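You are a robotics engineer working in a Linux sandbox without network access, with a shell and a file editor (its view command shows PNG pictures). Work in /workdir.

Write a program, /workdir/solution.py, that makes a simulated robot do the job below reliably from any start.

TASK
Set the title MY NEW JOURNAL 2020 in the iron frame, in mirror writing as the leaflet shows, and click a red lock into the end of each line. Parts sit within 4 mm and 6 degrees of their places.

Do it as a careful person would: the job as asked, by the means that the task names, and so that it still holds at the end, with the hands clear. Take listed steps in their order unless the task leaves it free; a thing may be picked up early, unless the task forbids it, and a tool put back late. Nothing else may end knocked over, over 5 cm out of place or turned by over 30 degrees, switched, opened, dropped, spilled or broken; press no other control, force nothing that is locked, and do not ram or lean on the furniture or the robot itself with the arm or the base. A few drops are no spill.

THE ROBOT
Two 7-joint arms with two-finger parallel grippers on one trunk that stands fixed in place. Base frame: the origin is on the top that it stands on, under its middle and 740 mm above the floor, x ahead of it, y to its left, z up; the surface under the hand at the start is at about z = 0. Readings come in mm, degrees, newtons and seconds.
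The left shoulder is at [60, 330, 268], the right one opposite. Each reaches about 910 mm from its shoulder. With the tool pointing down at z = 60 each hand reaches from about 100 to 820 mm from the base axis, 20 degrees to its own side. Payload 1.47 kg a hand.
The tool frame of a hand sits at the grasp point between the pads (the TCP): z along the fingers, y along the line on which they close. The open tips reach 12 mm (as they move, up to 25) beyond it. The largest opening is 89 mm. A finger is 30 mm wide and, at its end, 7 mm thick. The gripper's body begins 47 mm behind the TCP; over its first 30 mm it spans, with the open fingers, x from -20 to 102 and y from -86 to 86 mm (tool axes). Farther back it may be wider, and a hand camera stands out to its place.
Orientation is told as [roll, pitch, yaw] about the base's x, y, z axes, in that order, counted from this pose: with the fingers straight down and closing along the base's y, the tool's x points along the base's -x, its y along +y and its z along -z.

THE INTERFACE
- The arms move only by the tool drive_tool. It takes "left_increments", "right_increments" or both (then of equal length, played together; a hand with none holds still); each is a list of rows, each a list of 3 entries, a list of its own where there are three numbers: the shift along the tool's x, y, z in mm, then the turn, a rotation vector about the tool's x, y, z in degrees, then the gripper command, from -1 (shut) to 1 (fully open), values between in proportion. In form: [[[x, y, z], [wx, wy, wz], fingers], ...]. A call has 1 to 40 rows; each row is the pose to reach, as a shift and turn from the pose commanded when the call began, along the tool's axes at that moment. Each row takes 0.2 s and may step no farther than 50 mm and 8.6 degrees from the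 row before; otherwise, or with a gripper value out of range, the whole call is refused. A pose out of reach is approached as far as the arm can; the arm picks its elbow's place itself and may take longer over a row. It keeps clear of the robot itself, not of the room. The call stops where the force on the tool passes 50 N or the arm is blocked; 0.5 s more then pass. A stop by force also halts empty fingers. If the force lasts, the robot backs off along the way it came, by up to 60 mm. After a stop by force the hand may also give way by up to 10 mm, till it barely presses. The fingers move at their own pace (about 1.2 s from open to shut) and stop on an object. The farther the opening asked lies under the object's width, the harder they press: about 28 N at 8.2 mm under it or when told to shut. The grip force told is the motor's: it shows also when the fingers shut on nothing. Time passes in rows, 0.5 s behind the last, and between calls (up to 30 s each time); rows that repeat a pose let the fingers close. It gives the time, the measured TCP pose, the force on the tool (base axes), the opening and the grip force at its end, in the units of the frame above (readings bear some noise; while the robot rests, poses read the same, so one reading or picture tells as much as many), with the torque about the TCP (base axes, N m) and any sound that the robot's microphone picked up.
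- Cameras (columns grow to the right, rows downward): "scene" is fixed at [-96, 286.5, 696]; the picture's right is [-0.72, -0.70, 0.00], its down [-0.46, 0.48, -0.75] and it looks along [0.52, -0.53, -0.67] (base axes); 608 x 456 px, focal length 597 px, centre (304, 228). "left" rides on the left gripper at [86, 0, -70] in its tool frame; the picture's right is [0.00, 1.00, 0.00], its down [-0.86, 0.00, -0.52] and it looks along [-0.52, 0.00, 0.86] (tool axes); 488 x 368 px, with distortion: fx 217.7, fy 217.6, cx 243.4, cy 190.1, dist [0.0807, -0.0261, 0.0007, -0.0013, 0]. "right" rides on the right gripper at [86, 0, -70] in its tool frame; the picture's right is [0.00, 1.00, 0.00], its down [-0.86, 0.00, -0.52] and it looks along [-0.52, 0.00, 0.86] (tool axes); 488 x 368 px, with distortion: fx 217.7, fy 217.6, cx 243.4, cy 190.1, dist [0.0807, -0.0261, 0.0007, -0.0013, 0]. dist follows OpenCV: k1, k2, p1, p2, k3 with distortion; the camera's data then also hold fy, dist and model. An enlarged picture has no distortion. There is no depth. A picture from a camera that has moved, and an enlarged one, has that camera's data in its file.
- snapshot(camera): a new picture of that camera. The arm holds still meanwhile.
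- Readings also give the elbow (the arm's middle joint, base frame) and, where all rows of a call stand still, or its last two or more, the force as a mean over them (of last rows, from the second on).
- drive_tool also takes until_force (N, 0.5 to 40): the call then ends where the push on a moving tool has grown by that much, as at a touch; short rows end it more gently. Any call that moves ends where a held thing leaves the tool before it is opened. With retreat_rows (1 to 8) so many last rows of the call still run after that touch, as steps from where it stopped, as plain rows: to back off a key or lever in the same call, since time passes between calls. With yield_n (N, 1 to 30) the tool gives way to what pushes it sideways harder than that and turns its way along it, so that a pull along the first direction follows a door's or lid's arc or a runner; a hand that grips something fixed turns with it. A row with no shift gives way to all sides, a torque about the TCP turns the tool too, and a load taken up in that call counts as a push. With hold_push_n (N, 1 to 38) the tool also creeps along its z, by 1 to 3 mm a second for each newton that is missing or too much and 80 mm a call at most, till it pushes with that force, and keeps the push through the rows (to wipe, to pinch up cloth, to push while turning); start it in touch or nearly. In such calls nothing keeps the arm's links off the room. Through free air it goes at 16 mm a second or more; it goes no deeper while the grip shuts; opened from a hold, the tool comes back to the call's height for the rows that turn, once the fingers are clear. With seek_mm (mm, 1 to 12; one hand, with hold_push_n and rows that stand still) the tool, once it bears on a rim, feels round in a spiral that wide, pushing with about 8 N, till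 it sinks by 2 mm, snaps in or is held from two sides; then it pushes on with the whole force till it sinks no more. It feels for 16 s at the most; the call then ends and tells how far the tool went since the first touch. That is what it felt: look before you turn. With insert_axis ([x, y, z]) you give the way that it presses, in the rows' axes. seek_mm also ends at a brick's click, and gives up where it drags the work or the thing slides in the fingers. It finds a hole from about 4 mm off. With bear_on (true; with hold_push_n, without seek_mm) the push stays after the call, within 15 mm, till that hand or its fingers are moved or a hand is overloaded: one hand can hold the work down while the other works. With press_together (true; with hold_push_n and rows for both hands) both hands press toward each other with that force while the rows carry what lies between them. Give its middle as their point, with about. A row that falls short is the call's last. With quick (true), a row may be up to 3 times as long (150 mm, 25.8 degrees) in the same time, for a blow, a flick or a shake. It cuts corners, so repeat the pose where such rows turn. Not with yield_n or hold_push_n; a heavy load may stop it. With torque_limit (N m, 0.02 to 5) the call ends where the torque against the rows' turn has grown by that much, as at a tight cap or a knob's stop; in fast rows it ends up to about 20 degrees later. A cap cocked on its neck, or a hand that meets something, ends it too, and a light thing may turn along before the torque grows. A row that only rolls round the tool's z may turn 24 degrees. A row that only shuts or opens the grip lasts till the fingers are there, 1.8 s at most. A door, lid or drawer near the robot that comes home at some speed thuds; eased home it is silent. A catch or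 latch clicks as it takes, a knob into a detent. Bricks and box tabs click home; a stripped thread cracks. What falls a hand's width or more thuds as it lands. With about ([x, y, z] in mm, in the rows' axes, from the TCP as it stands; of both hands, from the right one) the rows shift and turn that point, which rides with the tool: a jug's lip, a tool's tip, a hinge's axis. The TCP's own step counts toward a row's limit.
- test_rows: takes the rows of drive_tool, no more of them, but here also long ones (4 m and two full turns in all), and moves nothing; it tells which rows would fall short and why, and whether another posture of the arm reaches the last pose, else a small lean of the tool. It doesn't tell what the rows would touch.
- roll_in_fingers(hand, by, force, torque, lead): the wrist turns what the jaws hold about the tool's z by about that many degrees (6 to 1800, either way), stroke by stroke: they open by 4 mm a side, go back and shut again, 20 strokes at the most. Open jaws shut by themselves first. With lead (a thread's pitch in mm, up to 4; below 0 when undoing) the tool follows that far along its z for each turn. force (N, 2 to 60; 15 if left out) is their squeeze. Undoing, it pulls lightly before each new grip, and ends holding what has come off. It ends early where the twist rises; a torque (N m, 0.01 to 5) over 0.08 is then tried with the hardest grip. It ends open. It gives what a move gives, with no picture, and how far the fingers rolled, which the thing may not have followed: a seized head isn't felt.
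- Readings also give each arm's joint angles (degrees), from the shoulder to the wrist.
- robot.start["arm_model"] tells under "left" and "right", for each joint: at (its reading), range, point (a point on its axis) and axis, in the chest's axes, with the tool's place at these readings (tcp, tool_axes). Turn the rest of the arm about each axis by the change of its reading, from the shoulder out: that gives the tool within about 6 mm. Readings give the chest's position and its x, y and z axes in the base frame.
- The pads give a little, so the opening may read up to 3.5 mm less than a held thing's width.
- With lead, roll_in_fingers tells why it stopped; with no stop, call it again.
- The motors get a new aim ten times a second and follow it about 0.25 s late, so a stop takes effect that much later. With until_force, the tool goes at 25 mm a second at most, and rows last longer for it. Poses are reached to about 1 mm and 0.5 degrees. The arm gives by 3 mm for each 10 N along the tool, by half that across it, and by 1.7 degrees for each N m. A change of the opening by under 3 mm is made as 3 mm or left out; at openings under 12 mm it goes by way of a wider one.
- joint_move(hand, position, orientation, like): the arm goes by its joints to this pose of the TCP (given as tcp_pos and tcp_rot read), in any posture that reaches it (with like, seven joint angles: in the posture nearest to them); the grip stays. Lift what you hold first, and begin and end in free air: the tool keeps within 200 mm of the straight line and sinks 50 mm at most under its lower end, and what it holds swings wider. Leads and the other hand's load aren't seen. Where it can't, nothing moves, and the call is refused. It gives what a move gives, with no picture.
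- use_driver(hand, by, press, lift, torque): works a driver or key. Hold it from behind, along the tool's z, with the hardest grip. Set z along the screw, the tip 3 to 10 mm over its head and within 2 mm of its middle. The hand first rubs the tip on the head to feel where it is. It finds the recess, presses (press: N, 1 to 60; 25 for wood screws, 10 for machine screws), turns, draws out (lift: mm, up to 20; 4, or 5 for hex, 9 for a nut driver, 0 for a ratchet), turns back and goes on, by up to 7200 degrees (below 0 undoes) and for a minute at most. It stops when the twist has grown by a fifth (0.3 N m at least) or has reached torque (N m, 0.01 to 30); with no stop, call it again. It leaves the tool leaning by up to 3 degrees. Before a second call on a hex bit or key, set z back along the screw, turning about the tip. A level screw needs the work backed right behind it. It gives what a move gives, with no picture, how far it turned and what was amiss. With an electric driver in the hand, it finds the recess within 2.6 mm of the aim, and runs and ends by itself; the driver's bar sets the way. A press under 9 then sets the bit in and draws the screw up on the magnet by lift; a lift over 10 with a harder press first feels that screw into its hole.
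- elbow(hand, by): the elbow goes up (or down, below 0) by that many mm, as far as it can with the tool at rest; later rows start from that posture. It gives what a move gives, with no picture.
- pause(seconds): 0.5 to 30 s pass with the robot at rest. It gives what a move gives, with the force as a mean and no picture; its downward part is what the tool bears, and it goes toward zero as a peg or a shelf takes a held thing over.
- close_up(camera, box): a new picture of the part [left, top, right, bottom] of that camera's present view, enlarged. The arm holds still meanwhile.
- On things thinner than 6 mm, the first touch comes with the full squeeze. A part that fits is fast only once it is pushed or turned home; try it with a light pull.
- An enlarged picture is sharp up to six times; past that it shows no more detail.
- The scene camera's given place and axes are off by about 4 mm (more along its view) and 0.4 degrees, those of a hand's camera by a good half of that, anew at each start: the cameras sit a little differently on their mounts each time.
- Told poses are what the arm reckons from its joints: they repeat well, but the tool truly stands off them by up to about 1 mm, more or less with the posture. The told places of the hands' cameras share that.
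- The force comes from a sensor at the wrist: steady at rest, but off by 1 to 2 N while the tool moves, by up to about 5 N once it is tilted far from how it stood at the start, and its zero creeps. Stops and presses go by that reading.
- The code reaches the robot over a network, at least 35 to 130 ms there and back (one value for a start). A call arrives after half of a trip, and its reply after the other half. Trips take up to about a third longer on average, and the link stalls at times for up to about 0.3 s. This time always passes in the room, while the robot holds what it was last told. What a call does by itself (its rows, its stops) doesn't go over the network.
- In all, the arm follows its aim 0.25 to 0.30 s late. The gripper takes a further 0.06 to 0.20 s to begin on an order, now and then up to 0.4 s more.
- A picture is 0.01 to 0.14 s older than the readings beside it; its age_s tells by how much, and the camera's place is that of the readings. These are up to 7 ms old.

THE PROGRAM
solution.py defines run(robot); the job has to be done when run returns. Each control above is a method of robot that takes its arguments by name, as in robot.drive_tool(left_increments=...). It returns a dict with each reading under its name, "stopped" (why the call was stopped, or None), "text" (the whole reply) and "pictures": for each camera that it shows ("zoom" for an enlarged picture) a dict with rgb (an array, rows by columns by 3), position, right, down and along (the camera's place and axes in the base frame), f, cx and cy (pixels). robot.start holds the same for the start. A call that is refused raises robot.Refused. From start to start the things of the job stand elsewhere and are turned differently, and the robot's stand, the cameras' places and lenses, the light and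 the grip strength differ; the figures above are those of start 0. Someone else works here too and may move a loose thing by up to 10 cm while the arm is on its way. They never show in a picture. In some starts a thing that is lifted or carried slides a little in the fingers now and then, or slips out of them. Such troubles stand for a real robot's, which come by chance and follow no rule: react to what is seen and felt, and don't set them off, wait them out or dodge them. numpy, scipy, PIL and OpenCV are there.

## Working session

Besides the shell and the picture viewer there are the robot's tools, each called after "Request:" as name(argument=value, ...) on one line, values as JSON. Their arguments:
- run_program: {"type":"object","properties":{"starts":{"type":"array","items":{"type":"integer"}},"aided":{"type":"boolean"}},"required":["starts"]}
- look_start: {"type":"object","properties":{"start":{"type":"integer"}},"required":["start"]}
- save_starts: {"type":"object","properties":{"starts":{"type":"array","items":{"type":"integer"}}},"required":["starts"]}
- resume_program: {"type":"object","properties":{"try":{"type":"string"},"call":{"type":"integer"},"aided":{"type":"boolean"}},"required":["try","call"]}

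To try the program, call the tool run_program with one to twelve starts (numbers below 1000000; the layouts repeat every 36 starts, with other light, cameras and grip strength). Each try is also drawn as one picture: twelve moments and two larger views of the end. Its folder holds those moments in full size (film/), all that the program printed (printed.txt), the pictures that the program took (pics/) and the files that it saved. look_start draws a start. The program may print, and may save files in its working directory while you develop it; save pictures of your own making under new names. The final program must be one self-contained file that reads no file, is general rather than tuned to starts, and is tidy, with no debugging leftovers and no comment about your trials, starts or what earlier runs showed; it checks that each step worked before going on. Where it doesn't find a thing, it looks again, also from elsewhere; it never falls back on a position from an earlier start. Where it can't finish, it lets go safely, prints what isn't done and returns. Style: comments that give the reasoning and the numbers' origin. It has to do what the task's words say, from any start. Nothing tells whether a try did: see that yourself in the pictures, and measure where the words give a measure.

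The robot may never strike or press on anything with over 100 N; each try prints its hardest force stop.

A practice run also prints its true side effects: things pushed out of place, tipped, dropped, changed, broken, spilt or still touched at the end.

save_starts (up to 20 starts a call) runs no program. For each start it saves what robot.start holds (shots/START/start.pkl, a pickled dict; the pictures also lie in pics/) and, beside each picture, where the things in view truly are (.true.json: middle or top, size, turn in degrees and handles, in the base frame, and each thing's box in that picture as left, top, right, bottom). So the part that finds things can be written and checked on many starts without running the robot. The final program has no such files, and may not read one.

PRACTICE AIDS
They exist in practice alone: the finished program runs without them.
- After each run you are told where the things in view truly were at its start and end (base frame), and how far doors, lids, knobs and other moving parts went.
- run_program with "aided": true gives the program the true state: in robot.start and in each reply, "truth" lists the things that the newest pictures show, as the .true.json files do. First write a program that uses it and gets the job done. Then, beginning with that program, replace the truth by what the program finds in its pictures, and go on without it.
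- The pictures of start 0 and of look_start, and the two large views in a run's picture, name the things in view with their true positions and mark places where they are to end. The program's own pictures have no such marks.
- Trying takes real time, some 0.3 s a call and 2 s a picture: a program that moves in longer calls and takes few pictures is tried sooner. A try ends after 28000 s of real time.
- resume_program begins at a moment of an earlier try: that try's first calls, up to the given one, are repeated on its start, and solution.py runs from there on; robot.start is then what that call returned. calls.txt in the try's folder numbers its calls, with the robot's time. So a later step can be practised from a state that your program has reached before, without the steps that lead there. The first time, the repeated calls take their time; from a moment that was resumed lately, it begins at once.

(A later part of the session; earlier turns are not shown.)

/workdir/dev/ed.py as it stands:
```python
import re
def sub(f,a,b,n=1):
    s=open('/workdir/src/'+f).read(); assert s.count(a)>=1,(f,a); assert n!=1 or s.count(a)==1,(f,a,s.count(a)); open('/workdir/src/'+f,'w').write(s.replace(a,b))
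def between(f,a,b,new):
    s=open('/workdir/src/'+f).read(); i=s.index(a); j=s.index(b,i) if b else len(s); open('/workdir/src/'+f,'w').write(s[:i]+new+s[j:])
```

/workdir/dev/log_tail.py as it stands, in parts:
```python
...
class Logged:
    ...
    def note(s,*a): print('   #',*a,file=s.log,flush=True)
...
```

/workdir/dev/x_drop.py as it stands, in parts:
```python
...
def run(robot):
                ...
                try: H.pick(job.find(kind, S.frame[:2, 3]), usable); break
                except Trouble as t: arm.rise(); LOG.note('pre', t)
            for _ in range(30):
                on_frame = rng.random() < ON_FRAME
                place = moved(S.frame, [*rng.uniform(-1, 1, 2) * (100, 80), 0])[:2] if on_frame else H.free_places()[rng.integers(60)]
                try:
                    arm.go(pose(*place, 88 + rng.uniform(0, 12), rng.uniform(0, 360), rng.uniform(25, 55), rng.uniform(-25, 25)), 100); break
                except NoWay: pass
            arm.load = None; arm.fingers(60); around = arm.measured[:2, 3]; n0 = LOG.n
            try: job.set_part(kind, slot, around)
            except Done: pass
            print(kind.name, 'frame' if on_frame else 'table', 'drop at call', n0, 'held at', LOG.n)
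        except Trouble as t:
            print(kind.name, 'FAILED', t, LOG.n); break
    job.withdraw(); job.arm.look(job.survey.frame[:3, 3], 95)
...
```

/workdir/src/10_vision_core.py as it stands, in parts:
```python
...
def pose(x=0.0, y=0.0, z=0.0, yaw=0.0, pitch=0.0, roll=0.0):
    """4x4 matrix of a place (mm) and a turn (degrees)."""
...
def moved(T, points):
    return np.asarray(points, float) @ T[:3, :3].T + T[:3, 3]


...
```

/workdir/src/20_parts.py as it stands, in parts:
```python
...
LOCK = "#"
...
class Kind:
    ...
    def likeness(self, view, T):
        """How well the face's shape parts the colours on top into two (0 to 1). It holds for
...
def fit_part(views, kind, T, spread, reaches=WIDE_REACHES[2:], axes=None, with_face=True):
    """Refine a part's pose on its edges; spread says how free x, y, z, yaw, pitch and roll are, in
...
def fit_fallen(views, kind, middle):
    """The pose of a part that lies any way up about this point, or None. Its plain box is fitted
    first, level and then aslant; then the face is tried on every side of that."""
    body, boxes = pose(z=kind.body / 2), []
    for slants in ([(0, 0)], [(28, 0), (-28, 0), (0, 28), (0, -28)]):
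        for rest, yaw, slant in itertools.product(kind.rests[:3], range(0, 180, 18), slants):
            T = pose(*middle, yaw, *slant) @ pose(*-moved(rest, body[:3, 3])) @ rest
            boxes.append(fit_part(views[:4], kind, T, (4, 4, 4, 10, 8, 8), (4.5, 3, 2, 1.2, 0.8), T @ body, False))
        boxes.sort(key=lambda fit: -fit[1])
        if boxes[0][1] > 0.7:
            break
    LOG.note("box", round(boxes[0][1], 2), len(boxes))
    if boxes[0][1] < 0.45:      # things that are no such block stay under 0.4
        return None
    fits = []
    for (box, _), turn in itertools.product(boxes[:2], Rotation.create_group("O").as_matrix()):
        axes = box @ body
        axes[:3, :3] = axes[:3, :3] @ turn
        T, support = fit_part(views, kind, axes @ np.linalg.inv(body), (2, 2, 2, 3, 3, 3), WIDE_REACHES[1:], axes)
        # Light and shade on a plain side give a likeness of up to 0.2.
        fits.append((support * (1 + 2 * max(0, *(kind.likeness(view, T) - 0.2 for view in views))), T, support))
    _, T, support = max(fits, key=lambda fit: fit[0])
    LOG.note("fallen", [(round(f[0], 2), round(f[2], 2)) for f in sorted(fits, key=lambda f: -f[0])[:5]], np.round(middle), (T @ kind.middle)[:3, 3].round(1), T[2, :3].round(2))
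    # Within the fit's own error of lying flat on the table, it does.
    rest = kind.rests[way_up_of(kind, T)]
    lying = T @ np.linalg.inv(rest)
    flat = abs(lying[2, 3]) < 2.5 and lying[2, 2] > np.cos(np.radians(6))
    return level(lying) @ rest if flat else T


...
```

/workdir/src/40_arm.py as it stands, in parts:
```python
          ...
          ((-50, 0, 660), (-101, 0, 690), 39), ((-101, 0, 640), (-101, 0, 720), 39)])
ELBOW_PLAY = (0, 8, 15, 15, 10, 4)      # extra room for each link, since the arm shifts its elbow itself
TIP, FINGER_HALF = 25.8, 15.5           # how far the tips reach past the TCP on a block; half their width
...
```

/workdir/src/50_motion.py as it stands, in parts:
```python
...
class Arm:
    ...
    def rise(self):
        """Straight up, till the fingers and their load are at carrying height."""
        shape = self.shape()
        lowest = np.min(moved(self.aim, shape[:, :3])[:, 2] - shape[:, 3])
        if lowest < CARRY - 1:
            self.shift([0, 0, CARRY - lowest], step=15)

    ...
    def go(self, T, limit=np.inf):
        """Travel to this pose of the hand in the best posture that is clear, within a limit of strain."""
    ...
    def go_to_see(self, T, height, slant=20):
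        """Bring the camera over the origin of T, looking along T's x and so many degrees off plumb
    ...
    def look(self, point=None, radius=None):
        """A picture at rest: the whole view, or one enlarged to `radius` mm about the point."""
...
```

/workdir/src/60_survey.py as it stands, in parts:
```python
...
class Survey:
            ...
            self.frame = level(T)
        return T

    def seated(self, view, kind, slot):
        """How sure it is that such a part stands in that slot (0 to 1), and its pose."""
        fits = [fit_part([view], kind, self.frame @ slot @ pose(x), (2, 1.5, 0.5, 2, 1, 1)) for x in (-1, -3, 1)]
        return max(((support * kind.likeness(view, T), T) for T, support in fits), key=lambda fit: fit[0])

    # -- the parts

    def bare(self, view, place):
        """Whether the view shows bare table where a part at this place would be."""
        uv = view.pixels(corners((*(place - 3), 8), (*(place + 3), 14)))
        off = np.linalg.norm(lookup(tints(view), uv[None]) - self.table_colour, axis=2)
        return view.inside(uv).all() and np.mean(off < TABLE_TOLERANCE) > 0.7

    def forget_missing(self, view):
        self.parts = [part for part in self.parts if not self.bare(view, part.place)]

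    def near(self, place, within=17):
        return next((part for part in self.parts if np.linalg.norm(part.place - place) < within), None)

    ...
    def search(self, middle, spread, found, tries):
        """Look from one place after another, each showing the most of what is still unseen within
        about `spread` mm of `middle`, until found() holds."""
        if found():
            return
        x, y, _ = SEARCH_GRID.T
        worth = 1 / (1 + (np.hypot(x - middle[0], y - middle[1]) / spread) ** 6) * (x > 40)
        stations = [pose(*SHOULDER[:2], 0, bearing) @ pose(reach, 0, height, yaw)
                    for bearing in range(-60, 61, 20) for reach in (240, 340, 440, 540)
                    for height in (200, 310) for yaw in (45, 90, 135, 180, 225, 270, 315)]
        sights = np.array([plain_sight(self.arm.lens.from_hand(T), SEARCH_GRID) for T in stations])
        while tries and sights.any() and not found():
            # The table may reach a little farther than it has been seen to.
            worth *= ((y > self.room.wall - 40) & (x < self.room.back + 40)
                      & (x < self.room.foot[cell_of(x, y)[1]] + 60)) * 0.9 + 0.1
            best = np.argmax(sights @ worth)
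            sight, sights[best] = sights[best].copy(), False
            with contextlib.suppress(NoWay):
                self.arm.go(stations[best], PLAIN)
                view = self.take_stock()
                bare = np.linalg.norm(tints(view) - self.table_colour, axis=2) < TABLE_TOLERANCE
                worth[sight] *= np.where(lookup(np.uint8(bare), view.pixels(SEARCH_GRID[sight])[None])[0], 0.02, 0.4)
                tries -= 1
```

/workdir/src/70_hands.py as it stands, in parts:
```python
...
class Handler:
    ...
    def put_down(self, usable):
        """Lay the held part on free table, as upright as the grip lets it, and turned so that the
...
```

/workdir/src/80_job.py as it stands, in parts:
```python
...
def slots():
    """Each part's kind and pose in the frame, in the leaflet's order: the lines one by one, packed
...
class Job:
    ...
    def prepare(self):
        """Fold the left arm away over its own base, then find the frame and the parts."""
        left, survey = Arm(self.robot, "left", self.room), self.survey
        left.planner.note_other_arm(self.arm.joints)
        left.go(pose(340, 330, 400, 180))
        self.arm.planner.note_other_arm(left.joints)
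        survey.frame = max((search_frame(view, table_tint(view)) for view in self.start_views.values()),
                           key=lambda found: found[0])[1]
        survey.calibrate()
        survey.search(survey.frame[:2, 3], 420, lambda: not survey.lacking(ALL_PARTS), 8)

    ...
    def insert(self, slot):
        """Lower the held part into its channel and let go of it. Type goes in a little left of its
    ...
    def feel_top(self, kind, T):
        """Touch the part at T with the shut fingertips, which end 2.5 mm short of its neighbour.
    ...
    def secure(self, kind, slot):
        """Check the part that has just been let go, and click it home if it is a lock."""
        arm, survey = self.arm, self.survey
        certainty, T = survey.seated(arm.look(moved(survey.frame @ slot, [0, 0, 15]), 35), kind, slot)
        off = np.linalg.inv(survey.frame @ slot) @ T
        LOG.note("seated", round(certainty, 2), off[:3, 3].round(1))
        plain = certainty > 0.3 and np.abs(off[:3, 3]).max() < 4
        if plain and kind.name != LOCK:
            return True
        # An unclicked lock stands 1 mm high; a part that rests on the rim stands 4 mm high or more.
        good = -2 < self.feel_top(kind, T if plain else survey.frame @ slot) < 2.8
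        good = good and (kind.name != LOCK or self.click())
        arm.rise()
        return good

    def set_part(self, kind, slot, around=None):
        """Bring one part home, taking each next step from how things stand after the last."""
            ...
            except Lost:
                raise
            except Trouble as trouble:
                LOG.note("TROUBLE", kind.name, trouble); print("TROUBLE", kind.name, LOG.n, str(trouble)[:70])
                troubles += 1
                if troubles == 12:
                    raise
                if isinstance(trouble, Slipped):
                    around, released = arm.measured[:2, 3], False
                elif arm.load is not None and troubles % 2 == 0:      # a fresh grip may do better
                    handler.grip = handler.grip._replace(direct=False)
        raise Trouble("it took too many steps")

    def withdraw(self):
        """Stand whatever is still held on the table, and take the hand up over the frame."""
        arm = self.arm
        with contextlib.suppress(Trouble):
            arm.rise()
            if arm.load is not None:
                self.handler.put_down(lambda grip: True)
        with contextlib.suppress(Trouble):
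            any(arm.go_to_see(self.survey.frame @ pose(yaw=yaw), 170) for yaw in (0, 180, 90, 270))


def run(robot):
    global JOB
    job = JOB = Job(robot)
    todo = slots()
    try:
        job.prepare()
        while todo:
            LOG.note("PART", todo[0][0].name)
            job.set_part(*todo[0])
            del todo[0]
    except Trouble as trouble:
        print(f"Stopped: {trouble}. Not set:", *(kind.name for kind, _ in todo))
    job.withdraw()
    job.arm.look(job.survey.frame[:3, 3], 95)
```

```bash
cd /workdir; python3 - <<'E'
import sys; sys.path.insert(0,'dev')
from ed import *
sub('40_arm.py','ELBOW_PLAY = (0, 8, 15, 15, 10, 4) ','ELBOW_PLAY = (0, 10, 20, 27, 10, 4)')
between('20_parts.py','    body, boxes = pose(z=kind.body / 2), []','    LOG.note("box"','''    body, boxes = pose(z=kind.body / 2), []
    # A black face draws the lump's middle aside by up to 8 mm, so places round it are tried too.
    rounds = [[pose()], [pose(7 * x, 7 * y, 2) for x, y in ((1, 0), (0, 1), (-1, 0), (0, -1))],
              [pose(pitch=28 * x, roll=28 * y) for x, y in ((1, 0), (0, 1), (-1, 0), (0, -1))]]
    for nudges in rounds:
        for rest, yaw, nudge in itertools.product(kind.rests[:3], range(0, 180, 18), nudges):
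            T = pose(*middle, yaw) @ nudge @ pose(*-moved(rest, body[:3, 3])) @ rest
            boxes.append(fit_part(views[:4], kind, T, (4, 4, 4, 10, 8, 8), (4.5, 3, 2, 1.2, 0.8), T @ body, False))
        boxes.sort(key=lambda fit: -fit[1])
        if boxes[0][1] > 0.68:
            break
''')
sub('60_survey.py','''    def near(self, place''','''    def doubt(self, place):
        """A falling part may have pushed those about this place, so they have to be read anew."""
        for part in self.parts:
            if np.linalg.norm(part.place - place) < 130:
                part.certainty, part.seen_from = 0.0, []

    def near(self, place''')
sub('80_job.py','''                    around, released = arm.measured[:2, 3], False
''','''                    around, released = arm.measured[:2, 3], False
                    survey.doubt(around)
''')
sub('80_job.py','''        left.go(pose(340, 330, 400, 180))
''','''        with contextlib.suppress(NoWay):
            left.go(pose(340, 330, 400, 180))
''')
between('60_survey.py','    def seated(self','    # -- the parts','''    def seated(self, view, kind, slot):
        """The pose of such a part in that slot, or None unless the view plainly shows it there."""
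        fits = [fit_part([view], kind, self.frame @ slot @ pose(x), (2, 1.5, 0.5, 2, 1, 1)) for x in (-1, -3, 1)]
        certainty, T = max(((support * kind.likeness(view, T), T) for T, support in fits), key=lambda fit: fit[0])
        off = np.linalg.inv(self.frame @ slot) @ T
        LOG.note("seated", kind.name, round(certainty, 2), off[:3, 3].round(1))
        return T if certainty > 0.3 and np.abs(off[:3, 3]).max() < 4 else None

    def audit(self):
        """The set parts that do not show in their places, from whichever side they are looked at."""
        doubtful = self.placed
        for yaw in (0, 180, 90, 270):
            if doubtful and self.arm.go_to_see(self.frame @ pose(yaw=yaw), 170, 12):
                view = self.arm.look(self.frame[:3, 3], 100)
                doubtful = [(kind, slot) for kind, slot in doubtful if self.seated(view, kind, slot) is None]
        return doubtful

''')
between('80_job.py','        certainty, T = survey.seated','        good = good and','''        T = survey.seated(arm.look(moved(survey.frame @ slot, [0, 0, 15]), 35), kind, slot)
        if T is not None and kind.name != LOCK:
            return True
        # An unclicked lock stands 1 mm high; a part that rests on the rim stands 4 mm high or more.
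        good = -2 < self.feel_top(kind, survey.frame @ slot if T is None else T) < 2.8
''')
between('80_job.py','    def withdraw(self):',None,'''    def withdraw(self):
        """Stand whatever is still held on the table, and lift the hand clear."""
        with contextlib.suppress(Trouble):
            self.arm.rise()
            if self.arm.load is not None:
                self.handler.put_down(lambda grip: True)


def run(robot):
    global JOB
    job = JOB = Job(robot)
    todo = slots()
    try:
        job.prepare()
        while todo:
            LOG.note("PART", todo[0][0].name)
            job.set_part(*todo[0])
            del todo[0]
        LOG.note("PART audit")
        for kind, _ in job.survey.audit():
            print(f"{kind.name} does not show in its place.")
    except Trouble as trouble:
        print(f"Stopped: {trouble}. Not set:", *(kind.name for kind, _ in todo))
        job.withdraw()
''')
E
sed -i 's/arm.load = None; arm.fingers(60); around = arm.measured\[:2, 3\];/arm.load = None; arm.fingers(60); around = arm.measured[:2, 3]; S.doubt(around);/' dev/x_drop.py
python3 dev/t_tight.py | grep -A2 start; grep -n "PART O" -A75 runs/023_start41/log.txt | grep "close\|stray" | tr '\n' ' ' | cut -c1-900
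```

```text
019_start14 U [ 504. -350.] 18 3.7s
    F12 op+13 [  22.   13.  -30.  130.   26.   45. -122.] s28 g4 4 f108 rNone
    F12 op+7 [  22.   13.  -30.  130.   26.   45. -122.] s28 g4 4 f111 rNone
--
019_start16 0 [ 605. -537.] 21 2.8s
    F45 op+7 [ -23.   21.   -1.  124.  105.   22. -128.] s53 g20 7 f150 r2
    F24 op+7 [-25.  23.   1. 118.  39.  27. -78.] s20 g16 8 f165 r2
--
019_start15 L [  90. -440.] 50 1.3s
    F35 op+13 [-60. -20.  -2. 165.  -7.  70.  -5.] s5 g36 21 f5 r1
    F35 op+13 [-62. -21.   0. 166.  -6.  70.  -6.] s3 g30 15 f5 r1
386-340 close 397-350 close 398-351 close 399-352 close 400-353 close 401-354 close 402-355 close 406-359 close 407-360 close 411-364 close 414-367 close 417-370 close 420-373 close 421-   # stray 0.18 [ 469. -386.    9.] 425-377 close 428-380 close 429-   # stray 0.18 [ 465. -392.   11.] 432-383 close 433-   # stray 0.21 [ 465. -390.    9.] 436-386 close 437-   # stray 0.29 [ 467. -392.    9.] 440-389 close 441-   # stray 0.33 [ 465. -392.   11.] 445-393 close 446-   # stray 0.27 [ 467. -390.    9.] 
```

```bash
cd /workdir; wc -l src/*; cat src/00_head* src/40_arm* src/45_routes*
```

```text
   14 src/00_head.py
  183 src/10_vision_core.py
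  251 src/20_parts.py
   83 src/25_frame.py
   72 src/30_room.py
  152 src/40_arm.py
  127 src/45_routes.py
  165 src/50_motion.py
  320 src/60_survey.py
  257 src/70_hands.py
  223 src/80_job.py
 1847 total
import collections
import contextlib
import copy
import functools
import itertools

import cv2
import numpy as np
from scipy.ndimage import (distance_transform_edt, gaussian_filter, grey_closing, maximum_filter,
                           maximum_filter1d, minimum_filter1d)
from scipy.optimize import least_squares
from scipy.sparse.csgraph import dijkstra
from scipy.spatial.transform import Rotation

# ---------------------------------------------------------------- the arm's shape and postures

# The right arm with all joints at zero, from its shoulder: robot.start["arm_model"] turned back
# to zero. The joints turn about z, y, z, y, z, y, z. The left arm is its mirror image.
SHOULDER = np.array([60.0, -330.0, 268.0])
PIVOTS = np.array([(0, 0, 0), (0, 0, 0), (0, 0, 293), (52.5, 0, 293), (-25, 0, 635.5), (-25, 0, 635.5),
                   (-101, 0, 732.5)])
HAND_AT_ZERO = pose(-101, 0, 882.4, roll=180)
# The first two are cut short, so that the upper arm stays out of the unseen space behind the robot.
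JOINT_RANGE = np.array([(-150, -78, -175, -3, -175, -95, -175), (120, 105, 175, 181, 175, 178, 175)])
MIRROR = {"right": np.eye(4), "left": np.diag([1.0, -1.0, 1.0, 1.0])}

# Capsules (end, end, radius) round the links behind joints 1 to 6, laid over pictures of the arm.
LINKS = ([((0, -8, 0), (0, 30, 0), 48)],
         [((0, 82, 0), (0, 82, 115), 48), ((0, 82, 112), (0, 0, 112), 46)],
         [((0, 0, 110), (0, 0, 210), 45), ((0, 0, 210), (12, 30, 280), 44), ((12, 30, 280), (52, 25, 293), 45)],
         [((52, 25, 293), (52, -70, 293), 46), ((52, -70, 293), (-25, -65, 360), 45),
          ((-25, -65, 360), (-25, 0, 360), 44)],
         [((-25, 0, 360), (-25, 0, 480), 43), ((-25, 0, 480), (-25, -62, 570), 32),
          ((-25, -62, 570), (-25, -58, 635), 38)],
         [((-25, -20, 635), (-25, 5, 635), 45), ((-25, 0, 635), (-101, 0, 640), 42),
          ((-50, 0, 660), (-101, 0, 690), 39), ((-101, 0, 640), (-101, 0, 720), 39)])
ELBOW_PLAY = (0, 10, 20, 27, 10, 4)     # extra room for each link, since the arm shifts its elbow itself
TIP, FINGER_HALF = 25.8, 15.5           # how far the tips reach past the TCP on a block; half their width
FULL_OPENING = 89.0


def spheres(capsules):
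    """Rows of x, y, z and radius that fill these capsules."""
    return np.array([(*point, radius) for a, b, radius in capsules
                     for point in np.linspace(a, b, int(np.linalg.norm(np.subtract(a, b)) / radius / 1.1) + 2)])


LINK_SPHERES = [spheres(link) for link in LINKS]


@functools.cache
def gripper_spheres(opening):
    """The gripper in the hand's axes: cable box, camera on its stalk and flange, and on each side
    the body, the linkage, the finger and its thin end."""
    capsules = [((40, 0, 98), (40, 0, 106), 20), ((-80, 0, 95), (-35, 0, 120), 14), ((0, 0, 140), (0, 0, 175), 37)]
    for s in (-1, 1):
        y = opening / 2
        capsules += [((-92, s * 6, 82), (-92, s * 6, 86), 21), ((0, s * 28, 68), (0, s * 24, 125), 28),
                     ((0, s * 38, 160), (0, s * 38, 170), 15), ((0, s * (y + 10), 28), (0, s * (y + 33), 52), 18),
                     ((0, s * (y + 33), 52), (0, s * 40, 85), 18),
                     ((-12.5, s * (y + 3.75), -22), (12.5, s * (y + 3.75), -22), 4)]
        capsules += [((x, s * (y + 7), -10), (x, s * (y + 7), 18), 7.5) for x in (-9, 0, 9)]
    return spheres(capsules)


def gripper_solids(hand, opening):
    """Corners of the fingers and their linkages as they stand in the hand camera's picture."""
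    y = opening / 2
    return [moved(hand, corners(*box) * [1, side, 1]) for side in (-1, 1) for box in (
        ((-16, y, -26.5), (16, y + 8.5, -14)), ((-16, y, -16), (16, y + 15, 14)), ((-18, y, 6), (18, y + 27, 48)),
        ((-18, y, 25), (18, y + 52, 66)))]


def turns(axis, degrees):
    return Rotation.from_rotvec(np.outer(degrees, np.eye(3)[axis]), degrees=True).as_matrix()


def link_poses(postures):
    """For n postures, where the six links and the hand of the right arm are: 7 x n x 4 x 4."""
    postures = np.atleast_2d(postures)
    T, step, poses = pose(*SHOULDER), np.tile(np.eye(4), (len(postures), 1, 1)), []
    for joint, pivot in enumerate(PIVOTS):
        step[:, :3, :3] = turns(2 - joint % 2, postures[:, joint])
        step[:, :3, 3] = pivot - step[:, :3, :3] @ pivot
        T = T @ step
        poses.append(T)
    return np.array(poses[:6] + [T @ HAND_AT_ZERO])


def hand_at(posture):
    return link_poses(posture)[6, 0]


def elbow_at(posture):
    return moved(link_poses(posture)[2, 0], PIVOTS[3])


def arm_spheres(postures, hand):
    """For each link and for the hand (given as its own spheres), n x m x 4 spheres in the room."""
    return [np.dstack([np.einsum("nij,mj->nmi", T[:, :3, :3], ball[:, :3]) + T[:, None, :3, 3],
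                       np.tile(ball[:, 3], (len(T), 1))])
            for T, ball in zip(link_poses(postures), LINK_SPHERES + [hand])]


def postures_for(T):
    """The right arm's postures that put the hand at T, for every other degree of the last joint.
    With that joint given, the wrist's place is known, hence the elbow's bend; and the elbow
    lies where the forearm stands square to the sixth axis."""
    upper, fore = PIVOTS[3], PIVOTS[4] - PIVOTS[3]
    a, b = np.linalg.norm(upper), np.linalg.norm(fore)
    reach = T[:3, 3] - SHOULDER
    flat = 180 - yaw_of(T) + np.degrees(np.arctan2(reach[1], reach[0]))     # the arm lies in one plane
    q7 = np.tile(wrap(flat + np.arange(0, 360, 2.0)), 2)
    wrist_axes = T[:3, :3] @ HAND_AT_ZERO[:3, :3] @ turns(2, -q7)
    v = reach - wrist_axes @ (HAND_AT_ZERO[:3, 3] - PIVOTS[5])
    length = np.linalg.norm(v, axis=1)
    u, sixth = v / length[:, None], wrist_axes[:, :, 1]
    with np.errstate(invalid="ignore", divide="ignore"):
        q4 = (np.arctan2(upper[0], upper[2]) - np.arctan2(fore[0], fore[2])
              + np.arccos((length ** 2 - a * a - b * b) / (2 * a * b)))
        delta = np.arctan2(upper[0] + fore[0] * np.cos(q4) + fore[2] * np.sin(q4),
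                           upper[2] - fore[0] * np.sin(q4) + fore[2] * np.cos(q4))
        slant = np.sum(sixth * u, axis=1)
        swivel = np.arccos(-slant / np.sqrt(1 - slant ** 2) / np.tan(q4 - delta)) * np.repeat([1, -1], 180)
        first = (sixth - slant[:, None] * u) / np.sqrt(1 - slant ** 2)[:, None]
    m = np.cos(swivel)[:, None] * first + np.sin(swivel)[:, None] * np.cross(u, first)
    ok = np.isfinite(m).all(axis=1)
    if not ok.any():
        return np.zeros((0, 7))
    q4, q7 = np.degrees(q4[ok]), q7[ok]
    R = np.stack([m, np.cross(u, m), u], axis=2)[ok] @ turns(1, -np.degrees(delta[ok]))
    W = (R @ turns(1, q4)).transpose(0, 2, 1) @ wrist_axes[ok]
    q1, q2, q3, q5, q6 = np.degrees([np.arctan2(R[:, 1, 2], R[:, 0, 2]), np.arccos(np.clip(R[:, 2, 2], -1, 1)),
                                     np.arctan2(R[:, 2, 1], -R[:, 2, 0]), np.arctan2(-W[:, 0, 1], W[:, 1, 1]),
                                     np.arctan2(-W[:, 2, 0], W[:, 2, 2])])
    postures = np.vstack([np.c_[q1, q2, q3, q4, q5, q6, q7], np.c_[wrap(q1 + 180), -q2, wrap(q3 + 180), q4, q5, q6, q7]])
    return postures[np.all((postures > JOINT_RANGE[0] + 3) & (postures < JOINT_RANGE[1] - 3), axis=1)]


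def follow(postures, shift, steps=5):
    """The postures (steps + 1 x n x 7) that the arm goes through when the hand shifts straight by
    this much. The robot turns its joints as little as it can, and so does this."""
    way, start = [postures], link_poses(postures)[6]
    for share in np.arange(1, steps + 1) / steps:
        *links, hand = link_poses(way[-1])
        axes = np.stack([T[:, :3, 2 - k % 2] for k, T in enumerate(links)] + [-hand[:, :3, 2]], axis=1)
        pivots = np.stack([T[:, :3] @ [*pivot, 1] for T, pivot in zip(links, PIVOTS)] + [hand[:, :3, 3]], axis=1)
        jacobian = np.dstack([np.cross(axes, hand[:, None, :3, 3] - pivots), axes]).transpose(0, 2, 1)
        turn = Rotation.from_matrix(start[:, :3, :3] @ hand[:, :3, :3].transpose(0, 2, 1)).as_rotvec()
        miss = np.c_[start[:, :3, 3] + share * np.asarray(shift) - hand[:, :3, 3], turn]
        way.append(way[-1] + np.degrees(np.linalg.pinv(jacobian) @ miss[..., None])[..., 0])
    return np.array(way)


def strain(postures):
    """How far postures are from the plain one: all in one upright plane, no joint near its stop,
    and the wrist not bent backwards, since the way there tips the hand over."""
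    slack = np.minimum(postures - JOINT_RANGE[0], JOINT_RANGE[1] - postures)
    return ((np.abs(postures[..., 2]) + np.abs(postures[..., 4])) / 2 + 6 * np.maximum(14 - slack, 0).sum(axis=-1)
            + np.clip(-8 * postures[..., 5], 0, 200))


def nearest_posture(T, like):
    """The posture for T that the arm gets to from `like` with the least motion, or None."""
    postures = postures_for(T)
    return postures[np.linalg.norm(postures - like, axis=1).argmin()] if len(postures) else None
# ---------------------------------------------------------------- keeping clear

# The robot's own stand as boxes (pose, half sizes): the pole, its foot and its bracket.
STAND = [(pose(z=400), (16, 16, 400)), (pose(z=50), (48, 48, 50)), (pose(-19, 0, 110), (92, 27, 13))]
PEDESTAL = spheres([((60, -330, 20), (60, -330, 268), 48), ((60, -330, -10), (60, -330, -9), 68)])
TRAVEL_FLOOR = FLOOR + KINDS["M"].height + 5    # no loose thing stands higher than the set type


def box_gap(balls, boxes):
    """Least distance of each set of spheres (n x m x 4) from these boxes."""
    gap = np.full(len(balls), np.inf)
    for T, half in boxes:
        out = np.abs((balls[..., :3] - T[:3, 3]) @ T[:3, :3]) - half
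        distance = np.linalg.norm(np.maximum(out, 0), axis=-1) + np.minimum(out.max(axis=-1), 0)
        gap = np.minimum(gap, (distance - balls[..., 3]).min(axis=-1))
    return gap


def ball_gap(balls, others):
    """Least distance of each set of spheres from other spheres (one set for all, or one each)."""
    a, b = balls[..., :3], others[..., :3]
    square = (a * a).sum(-1)[..., None] + (b * b).sum(-1)[..., None, :] - 2 * a @ np.swapaxes(b, -1, -2)
    return (np.sqrt(np.maximum(square, 0)) - balls[..., 3:] - others[..., None, :, 3]).min(axis=(1, 2))


class Planner:
    """Finds postures and joint routes for one arm that keep off the room, the stand, the other arm
    and the arm itself. The left arm is worked out as a right one in the mirrored room."""

    def __init__(self, room, side):
        self.room, self.mirror = room, MIRROR[side]
        self.other_arm = PEDESTAL * [1, -1, 1, 1]
        self.random = np.random.default_rng(0)

    def note_other_arm(self, posture):
        balls = np.hstack(arm_spheres(posture, gripper_spheres(FULL_OPENING)))[0]
        self.other_arm = np.vstack([PEDESTAL, balls]) * [1, -1, 1, 1]

    def gap(self, postures, hand, floor, own=18):
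        """The room to spare in each posture, with these spheres as the hand, which has to be above
        `floor`. `own` is kept from the arm's own base and upper arm; the robot insists on 6 mm."""
        links = arm_spheres(postures, hand)
        outer = np.hstack(links[4:])
        itself = ball_gap(outer[:, 3:], np.hstack([np.tile(PEDESTAL, (len(outer), 1, 1)), *links[:2]]))
        balls = np.hstack([link + [0, 0, 0, play] for link, play in zip(links, ELBOW_PLAY + (0,))])
        room = self.room.gap(balls[..., :3] * self.mirror.diagonal()[:3]) - balls[..., 3]
        gap = np.min([room.min(axis=1), itself - own, box_gap(balls, STAND) - 3,
                      ball_gap(balls, self.other_arm) - 20], axis=0)
        lowest = [(part[..., 2] - part[..., 3]).min(axis=1) for part in (np.hstack(links[:6]), links[6])]
        return np.where((lowest[0] < TRAVEL_FLOOR) | (lowest[1] < floor), -np.inf, gap)

    def postures(self, T, like):
        """Some unlike postures for the hand at T, the plainest and nearest to `like` first."""
        postures, chosen = postures_for(self.mirror @ T @ self.mirror), []
        for posture in postures[np.argsort(strain(postures) + np.linalg.norm(postures - like, axis=1) / 10)]:
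            if all(np.abs(posture - other).max() > 22 for other in chosen):
                chosen.append(posture)
        return np.reshape(chosen[:14], (-1, 7))

    def stops(self, start, goal):
        """Postures to go by: over both ends, and at several heights and reaches between them."""
        stops, ends = [], link_poses([start, goal])[6]
        for like, T in zip((start, goal), ends):
            inward = np.array([330, -300]) - T[:2, 3]       # towards the open middle of the work
            inward *= 60 / max(np.linalg.norm(inward), 60)
            stops += [nearest_posture(pose(*(k * inward), z) @ T, like) for k in (0, 1) for z in (50, 150)]
        for share in (0.25, 0.5, 0.75):
            like = start + share * (goal - start)
            T, height = hand_at(like), ends[0, 2, 3] + share * (ends[1, 2, 3] - ends[0, 2, 3])
            stops += [nearest_posture(pose(z=height + z - T[2, 3]) @ T, like) for z in (3, 40, 150)]
            bearing = np.arctan2(*(T[:2, 3] - SHOULDER[:2])[::-1])
            for z, bearing in ((height + 3, bearing), (height + 150, bearing), (330, 0.0)):
                x, y = SHOULDER[:2] + 300 * np.array([np.cos(bearing), np.sin(bearing)])
                plain = postures_for(pose(x, y, z, 180 + np.degrees(bearing) - np.clip(like[6], -150, 150)))
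                stops += list(plain[np.argsort(strain(plain))[:1]])
        return [stop for stop in stops if stop is not None]

    def route(self, start, goal, hand, low=False, barred=()):
        """The postures to go through by straight joint moves, or None. It is the shortest way in a
        graph of stops whose legs are checked only when needed. With `low`, height costs extra."""
        stops = self.stops(start, goal)
        for _ in range(4):
            nodes = np.array([start, goal] + stops)
            gaps = self.gap(nodes, hand, TRAVEL_FLOOR)
            keep = (gaps > 6) | (np.arange(len(nodes)) < 2)
            nodes, gaps = nodes[keep], gaps[keep]
            cost = np.linalg.norm((nodes[:, None] - nodes) * [1, 1, 1, 1, 0.6, 0.6, 0.3], axis=2) + 12
            for leg in barred:
                a, b = (np.abs(nodes - end).max(axis=1) < 12 for end in leg)
                cost[np.ix_(a, b)] = np.inf
            checked = np.zeros(cost.shape, bool)
            for _ in range(150):
                _, before = dijkstra(cost, indices=0, return_predecessors=True)
                path = [1]
                while path[0] > 0:
                    path.insert(0, before[path[0]])
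                if path[0] < 0:
                    break
                fresh = [(a, b) for a, b in zip(path, path[1:]) if not checked[a, b]]
                if not fresh:
                    return list(nodes[path[1:]])
                a, b = fresh[0]
                checked[a, b] = True
                cost[a, b] += self.leg_toll(nodes[a], nodes[b], gaps[a], gaps[b], hand, low)
            # No way among these: scatter more stops along the straight line between the ends.
            scatter = start + self.random.random((40, 1)) * (goal - start) + self.random.normal(0, 22, (40, 7))
            stops += list(np.clip(scatter, JOINT_RANGE[0] + 6, JOINT_RANGE[1] - 6))
        return None

    def leg_toll(self, start, end, start_gap, end_gap, hand, low):
        """The extra cost of a straight joint move; infinite where it comes too near something."""
        postures = np.linspace(start, end, int(np.abs((end - start) * [1, 1, 1, 1, 0.6, 0.6, 0.3]).max() / 2) + 3)
        hands = link_poses(postures)[6]
        path, upright = hands[:, :3, 3], hands[:, 2, 2]
        # The ends may lie close to things; the margin grows to 14 mm within 90 mm of them.
        need = np.minimum(14, np.minimum(min(start_gap, 5) + np.linalg.norm(path - path[0], axis=1) / 10,
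                                         min(end_gap, 5) + np.linalg.norm(path - path[-1], axis=1) / 10) - 2)
        # joint_move wants the tool within 200 mm of the straight line, and 50 mm of its lower end.
        astray = np.linalg.norm(path - np.linspace(path[0], path[-1], len(path)), axis=1).max()
        if astray > 150 or path[:, 2].min() < path[[0, -1], 2].min() - 30:
            return np.inf
        # The hand stays over the table, where the cameras have looked, and keeps pointing down.
        if path[:, 0].min() < min(*path[[0, -1], 0], 0) - 20 or upright.min() < min(*upright[[0, -1]], 0.7) - 0.2:
            return np.inf
        if np.any(self.gap(postures, hand, TRAVEL_FLOOR) < need):
            return np.inf
        return low * max(path[:, 2].max() - 100, 0)
```

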